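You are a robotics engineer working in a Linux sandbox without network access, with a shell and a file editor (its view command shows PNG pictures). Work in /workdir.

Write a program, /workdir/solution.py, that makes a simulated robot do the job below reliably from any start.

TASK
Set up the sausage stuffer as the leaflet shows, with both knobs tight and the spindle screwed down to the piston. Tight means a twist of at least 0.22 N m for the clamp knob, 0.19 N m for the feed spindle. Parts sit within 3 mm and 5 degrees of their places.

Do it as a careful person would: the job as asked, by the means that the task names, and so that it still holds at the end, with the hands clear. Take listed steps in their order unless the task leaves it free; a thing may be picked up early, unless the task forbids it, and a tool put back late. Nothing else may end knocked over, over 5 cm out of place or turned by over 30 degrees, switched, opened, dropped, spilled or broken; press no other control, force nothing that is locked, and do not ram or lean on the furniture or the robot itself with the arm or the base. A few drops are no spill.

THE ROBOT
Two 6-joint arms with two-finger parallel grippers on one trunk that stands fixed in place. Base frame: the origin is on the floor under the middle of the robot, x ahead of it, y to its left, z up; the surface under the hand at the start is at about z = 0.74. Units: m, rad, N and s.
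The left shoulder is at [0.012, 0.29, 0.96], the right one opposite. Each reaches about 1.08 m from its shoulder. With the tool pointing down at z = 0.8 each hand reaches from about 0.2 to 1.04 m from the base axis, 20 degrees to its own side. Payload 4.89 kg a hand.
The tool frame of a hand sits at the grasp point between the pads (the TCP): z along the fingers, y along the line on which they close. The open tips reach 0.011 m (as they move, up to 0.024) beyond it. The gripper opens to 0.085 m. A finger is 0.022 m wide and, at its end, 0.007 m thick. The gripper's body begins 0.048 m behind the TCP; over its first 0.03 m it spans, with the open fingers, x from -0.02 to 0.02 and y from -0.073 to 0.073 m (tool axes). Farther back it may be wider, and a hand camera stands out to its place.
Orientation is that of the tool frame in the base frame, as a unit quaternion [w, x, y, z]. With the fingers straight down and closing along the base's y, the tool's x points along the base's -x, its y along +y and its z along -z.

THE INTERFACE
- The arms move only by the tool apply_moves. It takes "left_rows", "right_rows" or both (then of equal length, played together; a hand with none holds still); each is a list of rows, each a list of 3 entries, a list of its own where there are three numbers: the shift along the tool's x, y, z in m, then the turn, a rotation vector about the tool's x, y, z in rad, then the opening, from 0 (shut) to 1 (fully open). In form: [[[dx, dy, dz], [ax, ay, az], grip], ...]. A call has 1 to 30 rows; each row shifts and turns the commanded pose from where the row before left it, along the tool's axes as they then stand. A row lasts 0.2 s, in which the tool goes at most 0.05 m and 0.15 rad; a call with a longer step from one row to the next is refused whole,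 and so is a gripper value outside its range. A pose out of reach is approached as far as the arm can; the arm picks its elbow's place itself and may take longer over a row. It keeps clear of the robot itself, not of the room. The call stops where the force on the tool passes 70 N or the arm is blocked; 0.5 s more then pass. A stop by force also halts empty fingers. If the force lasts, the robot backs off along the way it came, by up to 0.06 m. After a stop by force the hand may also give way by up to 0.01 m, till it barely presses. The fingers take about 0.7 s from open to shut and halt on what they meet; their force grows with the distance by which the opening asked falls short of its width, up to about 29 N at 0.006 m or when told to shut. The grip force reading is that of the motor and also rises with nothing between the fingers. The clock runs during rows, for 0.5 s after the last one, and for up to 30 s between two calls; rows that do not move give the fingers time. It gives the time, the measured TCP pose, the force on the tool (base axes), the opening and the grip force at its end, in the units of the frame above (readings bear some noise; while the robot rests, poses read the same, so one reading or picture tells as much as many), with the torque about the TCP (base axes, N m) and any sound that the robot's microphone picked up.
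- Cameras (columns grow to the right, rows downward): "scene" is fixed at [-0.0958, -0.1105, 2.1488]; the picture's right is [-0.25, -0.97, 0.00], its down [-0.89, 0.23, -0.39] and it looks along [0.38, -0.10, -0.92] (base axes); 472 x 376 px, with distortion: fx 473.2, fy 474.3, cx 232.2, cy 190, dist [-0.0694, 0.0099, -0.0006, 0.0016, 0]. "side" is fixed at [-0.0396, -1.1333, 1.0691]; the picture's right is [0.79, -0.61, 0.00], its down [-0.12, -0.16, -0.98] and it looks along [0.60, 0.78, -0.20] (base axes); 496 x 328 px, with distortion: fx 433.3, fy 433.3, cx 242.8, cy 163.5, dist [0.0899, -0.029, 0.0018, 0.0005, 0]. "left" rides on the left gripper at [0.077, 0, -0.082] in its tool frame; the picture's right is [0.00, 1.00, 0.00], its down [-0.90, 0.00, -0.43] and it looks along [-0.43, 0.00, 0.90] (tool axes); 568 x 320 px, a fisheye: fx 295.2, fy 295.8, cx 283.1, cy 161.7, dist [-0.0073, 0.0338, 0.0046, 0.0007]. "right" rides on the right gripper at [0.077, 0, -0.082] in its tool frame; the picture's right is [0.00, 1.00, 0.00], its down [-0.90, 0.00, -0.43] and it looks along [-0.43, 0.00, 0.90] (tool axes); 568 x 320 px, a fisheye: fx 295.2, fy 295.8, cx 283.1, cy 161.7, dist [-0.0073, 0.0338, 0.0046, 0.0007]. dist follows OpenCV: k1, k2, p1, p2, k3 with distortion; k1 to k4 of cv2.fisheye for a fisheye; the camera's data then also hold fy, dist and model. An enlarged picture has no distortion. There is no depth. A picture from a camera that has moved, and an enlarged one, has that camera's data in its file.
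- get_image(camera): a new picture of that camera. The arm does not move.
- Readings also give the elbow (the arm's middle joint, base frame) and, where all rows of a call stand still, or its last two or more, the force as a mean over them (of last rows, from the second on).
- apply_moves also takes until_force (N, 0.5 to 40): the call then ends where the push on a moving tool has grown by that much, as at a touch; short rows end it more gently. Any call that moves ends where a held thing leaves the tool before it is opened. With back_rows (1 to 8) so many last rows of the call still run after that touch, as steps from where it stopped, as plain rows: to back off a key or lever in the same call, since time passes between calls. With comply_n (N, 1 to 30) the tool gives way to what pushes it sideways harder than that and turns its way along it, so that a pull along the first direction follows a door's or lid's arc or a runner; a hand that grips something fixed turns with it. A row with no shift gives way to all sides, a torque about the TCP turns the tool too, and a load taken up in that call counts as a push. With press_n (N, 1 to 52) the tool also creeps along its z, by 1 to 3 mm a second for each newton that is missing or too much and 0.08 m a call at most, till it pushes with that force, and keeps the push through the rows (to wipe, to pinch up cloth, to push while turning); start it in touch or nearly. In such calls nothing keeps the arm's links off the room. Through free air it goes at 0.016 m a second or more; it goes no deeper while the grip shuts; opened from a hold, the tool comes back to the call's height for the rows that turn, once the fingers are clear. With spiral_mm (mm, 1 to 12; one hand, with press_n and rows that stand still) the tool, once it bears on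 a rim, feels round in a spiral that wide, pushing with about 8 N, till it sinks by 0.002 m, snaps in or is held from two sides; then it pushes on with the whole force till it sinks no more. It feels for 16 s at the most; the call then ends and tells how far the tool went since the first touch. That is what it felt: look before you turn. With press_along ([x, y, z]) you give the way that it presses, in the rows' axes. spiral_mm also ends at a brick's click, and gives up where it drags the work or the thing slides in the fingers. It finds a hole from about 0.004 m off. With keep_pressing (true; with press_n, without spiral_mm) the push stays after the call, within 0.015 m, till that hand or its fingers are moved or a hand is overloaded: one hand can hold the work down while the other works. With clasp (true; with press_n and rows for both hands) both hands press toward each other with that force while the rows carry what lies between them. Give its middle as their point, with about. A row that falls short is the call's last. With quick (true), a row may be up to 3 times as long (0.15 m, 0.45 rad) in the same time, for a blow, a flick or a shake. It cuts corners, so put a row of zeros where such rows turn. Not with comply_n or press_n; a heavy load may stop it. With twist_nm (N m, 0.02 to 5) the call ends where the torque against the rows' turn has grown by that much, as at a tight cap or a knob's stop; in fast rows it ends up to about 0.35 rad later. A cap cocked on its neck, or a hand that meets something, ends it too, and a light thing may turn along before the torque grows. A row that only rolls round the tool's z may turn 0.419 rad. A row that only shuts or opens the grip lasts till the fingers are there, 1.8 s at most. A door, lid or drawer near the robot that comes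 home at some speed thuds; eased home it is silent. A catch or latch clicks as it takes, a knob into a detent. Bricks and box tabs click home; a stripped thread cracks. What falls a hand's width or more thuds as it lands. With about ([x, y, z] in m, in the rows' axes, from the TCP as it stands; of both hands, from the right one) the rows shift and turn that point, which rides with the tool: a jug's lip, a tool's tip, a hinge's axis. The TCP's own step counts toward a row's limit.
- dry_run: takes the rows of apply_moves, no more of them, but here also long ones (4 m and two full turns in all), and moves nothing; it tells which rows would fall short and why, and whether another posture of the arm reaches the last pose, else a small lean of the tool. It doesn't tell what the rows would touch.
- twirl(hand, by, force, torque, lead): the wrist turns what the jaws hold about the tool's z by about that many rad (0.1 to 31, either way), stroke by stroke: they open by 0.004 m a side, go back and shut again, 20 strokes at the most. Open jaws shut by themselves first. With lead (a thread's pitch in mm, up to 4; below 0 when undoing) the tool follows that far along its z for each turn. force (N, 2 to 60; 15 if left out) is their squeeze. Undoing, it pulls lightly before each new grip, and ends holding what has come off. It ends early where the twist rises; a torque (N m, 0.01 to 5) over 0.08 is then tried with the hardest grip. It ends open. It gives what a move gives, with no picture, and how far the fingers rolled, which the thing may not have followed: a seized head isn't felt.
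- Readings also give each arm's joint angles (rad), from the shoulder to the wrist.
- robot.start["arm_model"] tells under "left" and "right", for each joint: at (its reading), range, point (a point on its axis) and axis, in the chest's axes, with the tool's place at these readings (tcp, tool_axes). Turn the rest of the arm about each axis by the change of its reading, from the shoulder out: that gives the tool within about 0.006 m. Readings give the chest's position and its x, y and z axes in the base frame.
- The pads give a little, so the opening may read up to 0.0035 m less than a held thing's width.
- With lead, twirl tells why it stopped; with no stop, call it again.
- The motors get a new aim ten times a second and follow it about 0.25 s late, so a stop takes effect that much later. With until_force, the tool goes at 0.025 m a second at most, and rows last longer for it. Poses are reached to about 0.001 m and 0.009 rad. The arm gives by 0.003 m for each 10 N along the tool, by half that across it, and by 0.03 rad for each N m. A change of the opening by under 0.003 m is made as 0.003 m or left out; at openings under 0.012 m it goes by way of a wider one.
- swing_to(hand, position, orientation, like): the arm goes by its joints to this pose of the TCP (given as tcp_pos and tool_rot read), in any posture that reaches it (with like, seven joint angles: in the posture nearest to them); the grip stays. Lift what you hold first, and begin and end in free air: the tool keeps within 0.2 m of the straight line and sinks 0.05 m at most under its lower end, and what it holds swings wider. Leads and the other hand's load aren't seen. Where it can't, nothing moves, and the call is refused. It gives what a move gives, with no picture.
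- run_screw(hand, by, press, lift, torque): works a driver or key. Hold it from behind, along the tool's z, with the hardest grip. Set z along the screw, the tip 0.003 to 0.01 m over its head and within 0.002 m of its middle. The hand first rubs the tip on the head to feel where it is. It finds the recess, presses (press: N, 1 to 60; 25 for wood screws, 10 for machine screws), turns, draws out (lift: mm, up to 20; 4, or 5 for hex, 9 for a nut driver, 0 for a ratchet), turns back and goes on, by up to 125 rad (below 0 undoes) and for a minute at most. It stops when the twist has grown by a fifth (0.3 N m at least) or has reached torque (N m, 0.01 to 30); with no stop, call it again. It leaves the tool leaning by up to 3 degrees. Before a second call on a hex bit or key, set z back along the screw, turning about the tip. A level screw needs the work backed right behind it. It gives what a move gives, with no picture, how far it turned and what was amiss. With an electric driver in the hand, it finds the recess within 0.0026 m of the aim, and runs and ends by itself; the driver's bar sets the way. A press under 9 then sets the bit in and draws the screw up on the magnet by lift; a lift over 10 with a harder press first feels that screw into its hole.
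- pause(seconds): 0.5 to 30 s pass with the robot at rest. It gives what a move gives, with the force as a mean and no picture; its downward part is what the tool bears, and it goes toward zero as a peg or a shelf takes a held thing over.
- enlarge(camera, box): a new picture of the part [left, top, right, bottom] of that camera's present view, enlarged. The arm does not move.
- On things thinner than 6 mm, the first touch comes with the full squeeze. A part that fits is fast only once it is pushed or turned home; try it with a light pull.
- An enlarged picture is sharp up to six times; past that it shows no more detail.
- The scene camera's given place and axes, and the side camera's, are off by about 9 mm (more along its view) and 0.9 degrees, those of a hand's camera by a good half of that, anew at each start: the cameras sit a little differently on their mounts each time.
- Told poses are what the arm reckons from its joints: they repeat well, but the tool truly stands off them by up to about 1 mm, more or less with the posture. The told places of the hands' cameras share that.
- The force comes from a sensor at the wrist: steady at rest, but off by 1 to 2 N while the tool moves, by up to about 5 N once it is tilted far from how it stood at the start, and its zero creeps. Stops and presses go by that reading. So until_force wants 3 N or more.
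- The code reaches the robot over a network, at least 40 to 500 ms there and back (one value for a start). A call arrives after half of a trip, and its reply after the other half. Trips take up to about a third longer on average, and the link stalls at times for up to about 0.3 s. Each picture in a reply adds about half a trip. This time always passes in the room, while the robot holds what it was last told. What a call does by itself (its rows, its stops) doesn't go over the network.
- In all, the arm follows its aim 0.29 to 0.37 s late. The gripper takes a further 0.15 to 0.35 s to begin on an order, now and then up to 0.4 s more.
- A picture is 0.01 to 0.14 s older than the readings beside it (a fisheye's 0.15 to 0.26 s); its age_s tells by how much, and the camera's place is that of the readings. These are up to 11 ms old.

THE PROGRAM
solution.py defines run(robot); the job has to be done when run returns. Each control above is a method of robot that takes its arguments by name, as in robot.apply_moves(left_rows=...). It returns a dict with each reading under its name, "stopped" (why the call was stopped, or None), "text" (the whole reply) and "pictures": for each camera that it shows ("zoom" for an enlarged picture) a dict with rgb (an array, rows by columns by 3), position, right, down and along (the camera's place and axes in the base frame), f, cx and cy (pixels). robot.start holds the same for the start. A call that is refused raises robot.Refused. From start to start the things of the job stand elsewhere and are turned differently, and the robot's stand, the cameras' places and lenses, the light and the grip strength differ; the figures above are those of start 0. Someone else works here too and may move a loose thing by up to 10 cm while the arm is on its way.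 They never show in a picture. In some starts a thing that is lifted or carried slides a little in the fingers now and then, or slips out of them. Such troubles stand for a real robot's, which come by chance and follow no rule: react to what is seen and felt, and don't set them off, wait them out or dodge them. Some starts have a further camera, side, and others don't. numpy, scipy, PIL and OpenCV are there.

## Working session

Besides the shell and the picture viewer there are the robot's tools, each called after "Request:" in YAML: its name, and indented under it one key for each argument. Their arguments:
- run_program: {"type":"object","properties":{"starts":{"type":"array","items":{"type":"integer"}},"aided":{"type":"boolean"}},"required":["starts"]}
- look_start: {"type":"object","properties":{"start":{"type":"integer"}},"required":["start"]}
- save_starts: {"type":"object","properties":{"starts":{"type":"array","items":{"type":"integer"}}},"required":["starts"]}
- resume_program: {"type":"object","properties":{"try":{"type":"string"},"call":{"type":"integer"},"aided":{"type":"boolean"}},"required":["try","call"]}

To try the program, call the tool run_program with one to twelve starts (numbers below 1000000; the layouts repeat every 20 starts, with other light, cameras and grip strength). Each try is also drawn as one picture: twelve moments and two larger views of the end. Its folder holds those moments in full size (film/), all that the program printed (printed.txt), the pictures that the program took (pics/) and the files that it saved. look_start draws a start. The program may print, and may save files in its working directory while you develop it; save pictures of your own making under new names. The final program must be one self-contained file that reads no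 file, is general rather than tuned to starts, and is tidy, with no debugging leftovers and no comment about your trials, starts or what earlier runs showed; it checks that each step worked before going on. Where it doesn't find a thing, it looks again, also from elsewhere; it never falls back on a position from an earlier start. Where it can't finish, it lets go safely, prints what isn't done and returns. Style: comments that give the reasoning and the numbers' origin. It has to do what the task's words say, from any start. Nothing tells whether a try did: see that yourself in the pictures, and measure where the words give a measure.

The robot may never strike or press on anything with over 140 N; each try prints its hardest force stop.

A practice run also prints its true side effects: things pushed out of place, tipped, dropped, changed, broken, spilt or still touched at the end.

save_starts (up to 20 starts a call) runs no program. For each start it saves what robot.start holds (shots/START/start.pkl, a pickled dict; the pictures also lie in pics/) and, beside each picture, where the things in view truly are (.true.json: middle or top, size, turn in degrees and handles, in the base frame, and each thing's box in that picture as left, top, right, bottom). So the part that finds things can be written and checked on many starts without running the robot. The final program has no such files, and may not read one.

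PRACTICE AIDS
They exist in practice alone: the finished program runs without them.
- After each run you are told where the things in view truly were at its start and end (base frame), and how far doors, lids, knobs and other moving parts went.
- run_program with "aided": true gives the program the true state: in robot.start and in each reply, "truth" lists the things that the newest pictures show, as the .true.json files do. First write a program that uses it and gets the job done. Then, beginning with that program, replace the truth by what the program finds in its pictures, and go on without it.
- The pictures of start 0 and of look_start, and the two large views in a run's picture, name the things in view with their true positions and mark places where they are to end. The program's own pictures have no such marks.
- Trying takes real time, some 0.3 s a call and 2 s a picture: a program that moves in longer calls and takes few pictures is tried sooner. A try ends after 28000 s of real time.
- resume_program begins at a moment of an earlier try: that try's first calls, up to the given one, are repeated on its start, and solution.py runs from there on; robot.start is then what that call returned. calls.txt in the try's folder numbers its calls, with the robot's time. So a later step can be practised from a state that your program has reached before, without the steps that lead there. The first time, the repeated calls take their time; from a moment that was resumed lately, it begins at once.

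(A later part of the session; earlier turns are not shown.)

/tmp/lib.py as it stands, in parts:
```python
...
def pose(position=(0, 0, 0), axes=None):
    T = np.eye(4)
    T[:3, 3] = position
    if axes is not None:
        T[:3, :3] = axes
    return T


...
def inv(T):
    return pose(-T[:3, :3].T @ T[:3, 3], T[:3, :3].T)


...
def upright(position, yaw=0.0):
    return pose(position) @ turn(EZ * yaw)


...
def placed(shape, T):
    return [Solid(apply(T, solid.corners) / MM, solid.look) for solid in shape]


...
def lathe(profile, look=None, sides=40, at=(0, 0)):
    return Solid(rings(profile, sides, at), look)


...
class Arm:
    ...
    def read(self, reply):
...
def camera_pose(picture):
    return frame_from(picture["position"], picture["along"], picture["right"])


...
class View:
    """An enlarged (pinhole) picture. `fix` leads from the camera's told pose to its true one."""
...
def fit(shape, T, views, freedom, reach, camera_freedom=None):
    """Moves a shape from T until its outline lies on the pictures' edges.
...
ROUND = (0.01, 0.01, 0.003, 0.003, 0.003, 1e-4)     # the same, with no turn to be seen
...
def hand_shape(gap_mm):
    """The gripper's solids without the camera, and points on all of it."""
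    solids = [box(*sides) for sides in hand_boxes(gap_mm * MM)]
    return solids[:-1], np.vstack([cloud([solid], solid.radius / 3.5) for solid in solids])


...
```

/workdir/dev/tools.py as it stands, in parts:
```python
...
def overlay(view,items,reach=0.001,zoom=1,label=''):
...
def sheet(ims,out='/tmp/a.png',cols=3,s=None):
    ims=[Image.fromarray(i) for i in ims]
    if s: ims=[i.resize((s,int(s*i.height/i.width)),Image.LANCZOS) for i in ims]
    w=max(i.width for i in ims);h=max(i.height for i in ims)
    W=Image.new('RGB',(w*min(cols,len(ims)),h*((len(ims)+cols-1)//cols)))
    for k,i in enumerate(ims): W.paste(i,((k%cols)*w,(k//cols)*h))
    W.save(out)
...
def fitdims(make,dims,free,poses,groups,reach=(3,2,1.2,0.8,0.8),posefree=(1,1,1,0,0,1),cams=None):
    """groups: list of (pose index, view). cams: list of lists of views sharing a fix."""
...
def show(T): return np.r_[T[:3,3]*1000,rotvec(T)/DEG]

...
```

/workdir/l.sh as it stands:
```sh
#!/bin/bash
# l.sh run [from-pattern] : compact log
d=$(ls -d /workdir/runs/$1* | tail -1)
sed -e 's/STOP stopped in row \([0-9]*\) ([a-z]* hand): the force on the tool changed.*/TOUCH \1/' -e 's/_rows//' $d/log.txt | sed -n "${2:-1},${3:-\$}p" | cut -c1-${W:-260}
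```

View /tmp/a.png

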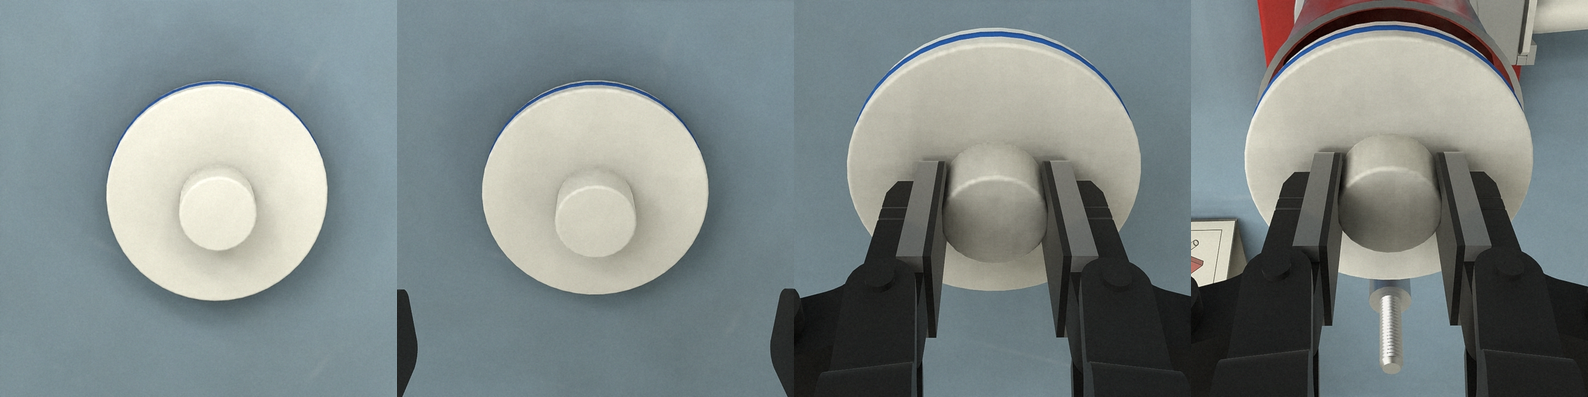

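```bash
cd /workdir && W=230 ./l.sh 014 | sed -n 1,175p
```

```text
89 mv right=25 t=186.7 p=[0.4196,-0.6007,1.1989] F=[0.03,0.27,-0.12] M=[0.01,0.04,0.02] gap=0.03 g=0.1 q6=-0.812  
91 mv left=15 t=190.7 p=[0.5398,0.0396,0.9506] F=[0.36,-0.24,-0.11] M=[0.01,0.05,0.01] gap=0.0853 g=0.0 q6=-0.216  
   # fit 92 check 1.0 d [-0.57, 0.16, -0.46, -0.0, -0.04, -0.0]
94 mv left=7 t=193.7 p=[0.5181,0.0038,0.8922] F=[0.16,-0.41,0.47] M=[0.03,0.03,0.02] gap=0.0853 g=0.1 q6=-0.012  
   # fit 95 check 0.97 d [0.16, -0.07, -0.16, 0.01, -0.06, -0.0]
96 mv left=5 t=196.1 p=[0.5184,0.0041,0.8815] F=[0.2,-0.2,0.07] M=[0.05,0.03,0.01] gap=0.0235 g=0.1 q6=-0.005  
97 mv left=13 until_force=6 t=199.5 p=[0.5186,0.004,0.8409] F=[0.1,-0.6,0.2] M=[0.07,0.02,0.0] gap=0.0235 g=0.1 q6=-0.005  
98 mv left=3 t=201.2 p=[0.5186,0.0042,0.8409] F=[0.5,0.25,0.24] M=[0.04,0.0,0.07] gap=0.004 g=26.3 q6=-0.003  
99 mv left=9 t=203.8 p=[0.5181,0.004,0.8909] F=[0.11,-0.26,-6.41] M=[-0.21,0.12,-0.01] gap=0.004 g=26.1 q6=-0.005  
   # fit 100 measure_hold 0.78 d [-0.16, -0.55, 0.03, 0.61, -0.02, 0.01]
102 mv left=26 t=210.5 p=[0.4504,-0.2715,0.9129] F=[0.1,-0.29,-6.53] M=[-0.13,0.23,0.01] gap=0.004 g=25.9 q6=-0.035  
   # fit 103 measure_hold 0.71 d [0.05, -0.0, -0.05, 0.09, -0.03, 0.03]
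   # fit 104 sight_frame 0.85 d [-0.39, 0.92, -0.27, 0.09, 0.01, -0.2]
105 mv left=3 t=212.8 p=[0.4513,-0.272,0.9041] F=[0.15,-0.06,-6.25] M=[-0.19,0.22,0.01] gap=0.004 g=25.8 q6=-0.035  
   # cmd 9 at [-0.2  0.2 60.1] F [ 0.3  0.1 -6.1]
   # cmd 7 at [-0.7 -0.7 58. ] F [ 0.4  0.  -6. ]
   # cmd 5 at [-0.7 -0.6 56.1] F [ 0.2 -0.1 -6.2]
   # cmd 3 at [-0.5 -0.8 54.1] F [ 0.1 -0.2 -6.4]
   # cmd 1 at [-0.7 -0.5 52.2] F [ 0.  -0.2 -6.2]
   # cmd 0 at [-0.7 -0.4 52. ] F [-0.  -0.1 -4.3]
   # cmd -1 at [-0.8 -0.6 52. ] F [ 0.   0.1 -0.7]
   # cmd -2 at [-0.8 -0.5 52. ] F [0.2 0.1 2.2]
   # cmd -4 at [-0.8 -0.5 52. ] F [-0.1  0.6  6.1]
   # cmd -6 at [-0.8 -0.4 52. ] F [-0.7  1.5 10. ]
116 mv left=3 t=229.6 p=[0.4517,-0.2716,0.8929] F=[0.1,-0.12,-1.04] M=[0.07,0.03,0.01] gap=0.0147 g=0.1 q6=-0.042  
117 mv left=6 t=231.5 p=[0.4516,-0.2715,0.9313] F=[0.0,0.1,-0.2] M=[-0.01,0.01,-0.01] gap=0.0147 g=0.2 q6=-0.042  
   # [{'name': 'filled barrel', 'centre': [0.484, -0.247, 0.842], 'size': [0.086, 0.086, 0.1], 'yaw': -170.0, 'tilt': 0, 'foot_top_z': [0.792, 0.892]}] [0.484, -0.242, 0.834]
119 pause seconds=0.5 t=233.0 p=[0.4195,-0.6005,1.1991] F=[-0.39,-0.19,0.94] M=[0.08,-0.07,0.0] gap=0.03 g=0.1 q6=-0.803  
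   # CHECKPOINT barrel 119
121 mv left=25 t=239.2 p=[0.421,0.28,1.1989] F=[-0.05,0.09,-0.07] M=[0.03,0.02,0.0] gap=0.0147 g=0.1 q6=0.014  
123 mv right=23 t=244.8 p=[0.6772,-0.0265,0.9145] F=[0.44,0.33,0.27] M=[-0.07,0.09,-0.01] gap=0.0853 g=0.0 q6=-0.188  
   # fit 124 check 0.96 d [-4.75, 3.98, -4.34, -0.02, 0.01, 0.0]
126 mv right=8 t=247.9 p=[0.6759,-0.0237,0.8276] F=[0.02,0.69,1.11] M=[-0.06,-0.02,0.0] gap=0.0853 g=0.0 q6=0.038  
   # fit 127 check 0.77 d [0.12, -0.12, 1.55, -0.05, -0.0, -0.0]
128 mv right=5 t=250.2 p=[0.6748,-0.0226,0.8181] F=[0.36,-0.14,0.61] M=[0.02,0.06,0.03] gap=0.0464 g=0.0 q6=0.045  
129 mv right=12 until_force=6 t=253.4 p=[0.6751,-0.0225,0.7784] F=[0.7,0.3,0.2] M=[-0.04,0.1,0.02] gap=0.0464 g=0.0 q6=0.045  
130 mv right=3 t=255.4 p=[0.6748,-0.0224,0.7799] F=[0.15,0.03,2.46] M=[0.03,0.13,0.02] gap=0.0256 g=29.1 q6=0.045  
131 mv right=9 t=258.0 p=[0.6751,-0.022,0.8296] F=[-0.35,0.31,-1.26] M=[-0.04,-0.03,-0.01] gap=0.0256 g=28.7 q6=0.045  
   # fit 132 measure_hold 0.89 d [-2.44, 0.61, -2.27, 0.08, 3.37, 0.02]
134 mv right=25 t=264.5 p=[0.4821,-0.2476,0.9424] F=[-0.11,0.21,-0.46] M=[0.0,-0.05,0.0] gap=0.0256 g=28.6 q6=0.161  
   # fit 135 measure_hold 0.9 d [-0.07, 0.09, -0.2, 0.14, 0.26, 0.03]
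   # fit 136 sight_frame 0.87 d [0.44, -0.48, 0.09, -0.02, -0.02, 0.2]
137 mv right=3 t=266.6 p=[0.4811,-0.2473,0.9345] F=[0.15,0.31,-0.41] M=[-0.05,0.0,0.01] gap=0.0256 g=28.6 q6=0.162  
   # cmd 28 at [-1.000e-01  2.000e-01  1.525e+02] F [ 0.9 -0.2  1.8]
   # cmd 26 at [-4.000e-01  1.000e-01  1.488e+02] F [ 2.  -0.4  1.2]
   # cmd 24 at [ -0.5   0.3 147.3] F [ 0.5 -0.3  0.1]
   # cmd 22 at [ -0.8  -0.  146. ] F [ 3.2 -0.8  1.2]
   # cmd 19 at [ -0.6  -0.2 142.9] F [ 3.5 -0.4  1.3]
   # cmd 16 at [ -0.8  -0.  140.1] F [ 2.7 -0.7  0.8]
   # cmd 12 at [ -1.   -0.2 136. ] F [ 3.3 -0.4  0.4]
   # cmd 8 at [ -0.8   0.2 132. ] F [3.6 1.  0.4]
   # cmd 4 at [ -1.   -0.4 128.3] F [3.5 0.3 0.5]
   # cmd 2 at [-1.100e+00 -1.000e-01  1.259e+02] F [ 3.3 -0.5  1.2]
   # cmd 0 at [ -1.1   0.  125.8] F [3.4 1.6 4.5]
   # cmd -2 at [ -1.2  -0.  125.4] F [ 2.6 -1.1  8.8]
   # cmd -4 at [-1.600e+00 -1.000e-01  1.245e+02] F [ 2.7 -1.3 12.9]
   # cmd -6 at [-1.90e+00 -1.00e-01  1.24e+02] F [ 4.8  0.9 15.5]
   # cmd -8 at [-2.100e+00 -1.000e-01  1.239e+02] F [ 3.4  0.8 19. ]
   # cmd -10 at [-2.100e+00 -1.000e-01  1.239e+02] F [ 2.1  0.5 24.1]
   # cmd -12 at [-2.20e+00 -1.00e-01  1.24e+02] F [ 0.1 -2.9 29.3]
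155 mv right=3 t=293.0 p=[0.4834,-0.2471,0.9043] F=[0.13,0.27,0.8] M=[-0.01,0.05,-0.01] gap=0.038 g=0.0 q6=0.162  
156 mv right=6 t=294.9 p=[0.4783,-0.2469,0.9363] F=[0.2,-0.5,0.1] M=[0.08,0.01,-0.03] gap=0.038 g=0.0 q6=0.164  
   # [{'name': 'piston', 'centre': [0.482, -0.247, 0.88], 'size': [0.079, 0.079, 0.032], 'yaw': 24.0, 'tilt': 0, 'foot_top_z': [0.864, 0.896]}] [0.484, -0.242, 0.834]
158 pause seconds=0.5 t=296.4 p=[0.4784,-0.2469,0.9362] F=[0.12,-0.35,0.08] M=[0.07,0.02,-0.02] gap=0.038 g=0.0 q6=0.164  
   # CHECKPOINT piston 158
160 mv right=17 t=300.8 p=[0.4204,-0.6015,1.1989] F=[-0.05,0.64,0.28] M=[-0.12,-0.01,-0.02] gap=0.038 g=0.2 q6=-0.806  
162 mv left=14 t=304.6 p=[0.4106,0.1161,0.9051] F=[-0.04,-0.15,-0.32] M=[-0.03,0.0,0.0] gap=0.0853 g=0.1 q6=-0.29  
   # fit 163 check 0.99 d [5.67, -4.97, 1.64, 0.01, 0.01, -0.37]
165 mv left=15 t=308.9 p=[0.4178,0.1139,0.8144] F=[0.12,0.12,0.06] M=[-0.03,0.02,0.0] gap=0.0853 g=0.1 q6=1.051  
   # fit 166 check 0.51 d [-0.0, 0.01, 0.03, 0.01, 0.01, -0.0]
167 mv left=5 t=311.1 p=[0.4175,0.1154,0.8054] F=[0.07,-0.09,0.09] M=[0.0,-0.01,0.0] gap=0.054 g=0.1 q6=1.047  
168 mv left=13 until_force=6 t=314.5 p=[0.4185,0.115,0.7654] F=[0.0,-0.1,0.1] M=[0.0,0.0,0.0] gap=0.054 g=0.0 q6=1.047  
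169 mv left=3 t=316.6 p=[0.4184,0.1149,0.7654] F=[-0.06,0.12,0.18] M=[-0.05,-0.02,0.02] gap=0.0 g=16.3 q6=1.054  
170 mv left=9 t=319.2 p=[0.4178,0.1151,0.8152] F=[-0.06,-0.09,-0.21] M=[0.03,-0.01,-0.02] gap=0.0 g=15.8 q6=1.054  
   # fit 171 measure_hold 0.0 d [0.0, 0.0, 0.0, 0.0, 0.0, 0.0]
173 mv left=23 t=325.2 p=[0.4844,-0.2468,0.9678] F=[0.09,-0.15,0.16] M=[-0.01,0.02,0.01] gap=0.0 g=15.6 q6=0.782  
   # fit 174 measure_hold 0.25 d [-1.25, -1.4, 1.09, 0.21, -2.89, 0.12]
   # fit 175 sight_frame 0.99 d [-0.73, 0.56, 0.19, 0.0, 0.01, -0.19]
176 mv left=7 t=328.0 p=[0.485,-0.2481,0.9566] F=[-0.14,-0.01,0.12] M=[-0.02,0.01,0.0] gap=0.0 g=16.2 q6=0.773  
   # cmd 26 at [ -0.    0.7 188. ] F [0.2 0.2 0.4]
   # cmd 24 at [ -0.    0.8 185.9] F [0.  0.1 0.4]
   # cmd 22 at [1.000e-01 5.000e-01 1.838e+02] F [-0.1  0.1  0.1]
   # cmd 18 at [ -0.    0.7 180. ] F [ 0.1 -0.  -0.2]
   # cmd 12 at [ -0.    0.6 173.7] F [ 0.2 -0.   0. ]
   # cmd 6 at [  0.    0.9 167.6] F [-0.  -0.1  0.2]
   # cmd 2 at [ -0.    0.6 163.6] F [-0.1  0.2 -0.1]
   # cmd 0 at [1.000e-01 7.000e-01 1.617e+02] F [0.  0.1 0.2]
   # cmd -1 at [  0.    0.7 161. ] F [-0.1  0.1  0.1]
   # cmd -2 at [-1.000e-01  4.000e-01  1.598e+02] F [-0.   0.2  0. ]
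   # cmd -4 at [ -0.2   0.8 157.7] F [ 0.  -0.1  0.1]
188 mv left=3 t=345.4 p=[0.4852,-0.249,0.9244] F=[0.24,0.09,-0.02] M=[-0.01,0.05,0.0] gap=0.046 g=0.0 q6=0.775  
189 mv left=6 t=347.4 p=[0.4849,-0.2488,0.97] F=[0.3,-0.1,-0.3] M=[-0.01,0.04,-0.01] gap=0.046 g=0.1 q6=0.775  
   # [{'name': 'bridge', 'centre': [0.395, 0.182, 0.747], 'size': [0.176, 0.034, 0.014], 'yaw': 35.0, 'tilt': 0, 'foot_top_z': [0.74, 0.754]}] [0.484, -0.242, 0.834]
191 pause seconds=0.5 t=348.9 p=[0.4204,-0.6013,1.1989] F=[-0.01,0.61,-0.08] M=[-0.07,0.0,-0.01] gap=0.038 g=0.1 q6=-0.806  
   # CHECKPOINT bridge 191
193 mv left=20 t=354.2 p=[0.4224,0.2792,1.2021] F=[0.04,0.0,-0.11] M=[0.02,0.0,-0.02] gap=0.046 g=0.0 q6=0.019  
195 mv right=17 t=358.6 p=[0.3107,-0.2395,0.9093] F=[0.06,0.23,0.26] M=[-0.03,0.0,0.0] gap=0.0848 g=0.1 q6=-0.449  
   # fit 196 check 1.0 d [5.11, 0.22, -0.78, -0.0, -0.0, 18.24]
   # fit 196 check 1.0 d [4.99, -1.11, -0.78, -0.0, -0.0, 3.41]
   # fit 196 check 1.0 d [4.53, -2.36, -0.78, -0.0, -0.0, -11.41]
198 mv right=10 t=362.2 p=[0.3174,-0.2382,0.8182] F=[0.27,0.53,0.38] M=[-0.08,0.08,0.03] gap=0.0848 g=0.0 q6=0.197  
   # fit 199 check 1.0 d [-0.02, -0.01, 0.15, -0.0, -0.0, 0.23]
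   # fit 199 check 1.0 d [-0.02, -0.0, 0.15, -0.0, -0.0, -14.67]
   # fit 199 check 1.0 d [-0.02, -0.0, 0.15, -0.0, 0.0, 15.14]
200 mv right=5 t=364.5 p=[0.3176,-0.2382,0.8088] F=[0.18,0.65,0.98] M=[-0.08,0.0,-0.02] gap=0.0521 g=0.0 q6=0.197  
201 mv right=13 until_force=6 t=367.9 p=[0.3183,-0.2374,0.7694] F=[-0.3,0.3,1.2] M=[-0.03,-0.02,0.0] gap=0.0521 g=0.1 q6=0.199  
202 mv right=3 t=369.9 p=[0.3182,-0.2374,0.7695] F=[-0.56,0.1,1.41] M=[0.07,-0.06,-0.01] gap=0.0313 g=28.6 q6=0.199  
203 mv right=9 t=372.5 p=[0.3178,-0.2375,0.8197] F=[-0.25,-0.12,-0.72] M=[0.01,-0.04,-0.03] gap=0.0313 g=28.6 q6=0.199  
   # fit 204 measure_hold 0.96 d [-0.1, 0.44, -0.19, -0.03, 0.37, -0.03]
206 mv right=17 t=377.3 p=[0.4152,-0.2442,0.9698] F=[-0.05,0.29,0.43] M=[-0.04,-0.04,-0.01] gap=0.0313 g=28.5 q6=0.18  
   # fit 207 measure_hold 1.0 d [-0.03, -0.01, 0.16, 0.01, -0.19, -0.0]
   # fit 208 sight_frame 0.95 d [0.65, -0.53, 0.18, -0.01, 0.01, 0.24]
209 mv right=3 t=379.4 p=[0.415,-0.2434,0.9606] F=[-0.47,-0.5,0.06] M=[0.06,-0.03,0.01] gap=0.0313 g=28.7 q6=0.173  
210 mv right=12 t=382.6 p=[0.4151,-0.2431,0.9614] F=[0.09,-0.23,0.74] M=[-0.02,0.02,-0.01] gap=0.0313 g=28.7 q6=0.171  
211 mv right=8 t=385.0 p=[0.4148,-0.2431,0.961] F=[-0.66,0.71,0.74] M=[-0.08,-0.08,-0.01] gap=0.0313 g=28.9 q6=0.175  
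212 mv right=8 t=387.4 p=[0.4144,-0.2432,0.9607] F=[-0.16,-0.38,0.55] M=[0.07,-0.02,-0.01] gap=0.0313 g=29.0 q6=0.175  
213 pause seconds=0.5 t=388.6 p=[0.4144,-0.2432,0.9607] F=[-0.14,-0.35,0.52] M=[0.04,-0.02,-0.01] gap=0.0313 g=28.4 q6=0.175  
   # CHECKPOINT knob 213
   # cmd 13 at [ 70.1  -0.2 189.5] F [ 0.2 -0.8  0.7]
   # cmd 12 at [ 70.2  -0.  188.2] F [ 0.2 -0.8  0.6]
   # cmd 11 at [ 7.020e+01 -1.000e-01  1.873e+02] F [ 0.1 -0.1  0.4]
   # cmd 10 at [ 70.2  -0.  186.1] F [-0.2  0.   0.6]
   # cmd 9 at [ 70.4  -0.  185.2] F [-0.3 -0.3  0.7]
   # cmd 8 at [ 70.  -0. 184.] F [ 0.4 -0.1  0.4]
   # cmd 7 at [ 70.1  -0.3 182.9] F [-0.2  0.  -0. ]
   # cmd 6 at [ 70.1  -0.3 182.8] F [-1.  -0.1  3.1]
   # cmd 5 at [ 70.1  -0.3 182.8] F [-1.6 -0.2  5.8]
   # cmd 4 at [ 70.1  -0.3 182.8] F [-2.2 -0.4  8.4]
```

```bash
cd /workdir && cat runs/014_start0/pics/151_zoom.json | head -c 600; cat > /tmp/p1.py <<'E'
exec(open('/workdir/dev/tools.py').read())
st=pickle.load(open('runs/014_start0/ck_piston.pkl','rb'))
def load(n,h):
    d=json.load(open(f'runs/014_start0/pics/{n}_zoom.json')); d['rgb']=np.array(Image.open(f'runs/014_start0/pics/{n}_zoom.png').convert('RGB'))
    return d
ims=[]
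for n in (154,160):
    im=Image.open(f'runs/014_start0/pics/{n}_zoom.png').convert('RGB')
    b=(200,90,370,150) if n==154 else (200,25,370,85)
    ims.append(np.array(im.crop(b).resize((850,300),Image.BICUBIC)))
V=pickle.load(open('runs/004_start0/views.pkl','rb'))
print(type(V[38]), V[38].keys() if isinstance(V[38],dict) else len(V[38]))
sheet(ims,cols=1)
E
python3 /tmp/p1.py
```

```text
{"position": [0.612, -0.069, 0.9953], "right": [-0.5406, 0.8413, -0.0027], "down": [0.7593, 0.4893, 0.4291], "along": [0.3624, 0.2299, -0.9033], "f": 1011.4, "cx": 282.2, "cy": 445.1, "age_s": 0.231}<class 'dict'> dict_keys(['position', 'right', 'down', 'along', 'f', 'cx', 'cy', 'age_s', 'rgb', 'tag', 'side', 'T', 'gap'])
```

View /tmp/a.png

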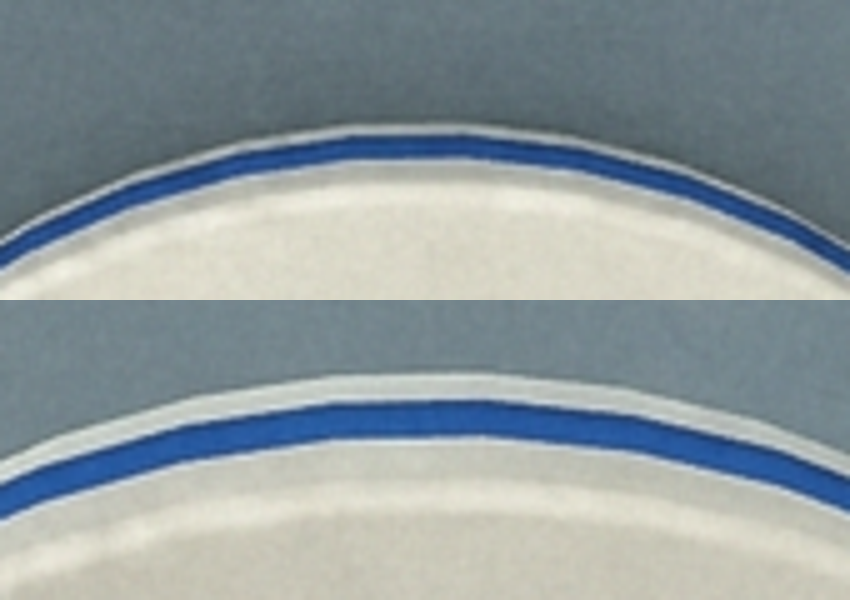

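```bash
cd /workdir && cat > /tmp/p1.py <<'E'
exec(open('/workdir/dev/tools.py').read())
st=pickle.load(open('runs/014_start0/ck_piston.pkl','rb')); H=st['hands'][1]
s0=st['start']; T0=pose(s0['right_tcp_pos'],Rotation.from_quat(np.roll(s0['right_tool_rot'],-1)).as_matrix()); mount=inv(T0)@camera_pose(s0['pictures']['right'])
def load(n,p,gap):
    d=json.load(open(f'runs/014_start0/pics/{n}_zoom.json')); d['rgb']=np.array(Image.open(f'runs/014_start0/pics/{n}_zoom.png').convert('RGB'))
    T=pose(p,(camera_pose(d)@inv(mount))[:3,:3])
    return View(d,T@mount,H['fix'],[(hand_shape(gap)[0],T)],H['table_colour']),T
v1,_=load(151,[0.6772,-0.0265,0.9145],85); v2,_=load(154,[0.6759,-0.0237,0.8276],85); v3,T3=load(160,[0.6751,-0.022,0.8296],26); v4,T4=load(163,[0.4821,-0.2476,0.9424],26)
def make(r,z0,zt,c): return [lathe([(r,z0),(r,zt-c),(r-c,zt)],'white'),lathe([(37,0),(39,2),(39,z0-0.5)]),lathe([(13,16),(13,31),(12,32)])]
P=upright((0.6748,-0.0226,0.74))
d,ps=fitdims(make,dict(r=39.5,z0=10,zt=16,c=1),['r','z0','c'],[P],[(0,v1),(0,v2)],posefree=(1,1,0,0,0,0))
print(show(ps[0]))
sh=make(**d)
for r,z0 in ((d['r'],d['z0']),(39.5,10),(39.5,9),(39.5,11)):
  sh=make(r,z0,16,1)
  for v in (v1,v2):
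    T,s=fit(sh,P,[v],ROUND,0.004); print(r,z0,show(T),s)
  hold=inv(pose([0.6748,-0.0224,0.7799],T3[:3,:3]))@ps[0]
  for v,Tt in ((v3,T3),(v4,T4)):
    T,s=fit(placed(sh,hold),Tt,[v],(0.004,0.002,0.004,0.02,0.1,0.02),0.004); print('   hand',show(inv(Tt)@T),s,show(inv(Tt)@T@hold)[:3])
sheet([overlay(v2,[(sh,ps[0])]),overlay(v3,[(sh,T3@hold)])],cols=2)
E
python3 /tmp/p1.py
```

```text
median res 0.1939271385155763 n 396
{'r': 38.95, 'z0': 9.89, 'zt': 16.0, 'c': 1.04}
[673.734 -23.673 740.      0.      0.      0.   ]
38.94513604136309 9.889899334562946 [673.769 -23.733 739.817  -0.007   0.002   0.   ] 1.0
38.94513604136309 9.889899334562946 [673.706 -23.599 740.029  -0.008  -0.002  -0.   ] 1.0
   hand [ 0.308  0.825 -0.285  0.063 -0.03  -0.004] 0.9948186528497409 [ 1.751 -0.059 39.613]
   hand [ 0.301  0.841 -0.262  0.068 -0.048 -0.012] 1.0 [ 1.73  -0.047 39.637]
39.5 10 [674.568 -23.125 736.471  -0.009   0.005   0.   ] 1.0
39.5 10 [674.629 -23.23  737.873  -0.008  -0.002  -0.   ] 1.0
   hand [-0.656  0.845  1.244  0.058 -0.112 -0.009] 0.9948186528497409 [ 0.729 -0.036 41.145]
   hand [-0.664  0.863  1.267  0.065 -0.129 -0.016] 1.0 [ 0.709 -0.023 41.168]
39.5 9 [674.652 -23.061 736.304  -0.015   0.012   0.   ] 1.0
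39.5 9 [674.771 -23.172 737.723  -0.016   0.018   0.   ] 1.0
   hand [-1.05   0.865  1.143  0.089  0.375  0.066] 1.0 [ 0.675 -0.035 41.03 ]
   hand [-1.058  0.878  1.171  0.088  0.353  0.023] 0.9947643979057592 [ 0.652 -0.023 41.059]
39.5 11 [674.484 -23.19  736.637  -0.003  -0.003   0.   ] 1.0
39.5 11 [674.483 -23.291 738.026   0.002  -0.025   0.   ] 1.0
   hand [-0.279  0.828  1.34   0.03  -0.577 -0.019] 0.9948186528497409 [ 0.782 -0.034 41.251]
   hand [-0.289  0.84   1.366  0.032 -0.594  0.004] 1.0 [ 0.761 -0.022 41.278]
```

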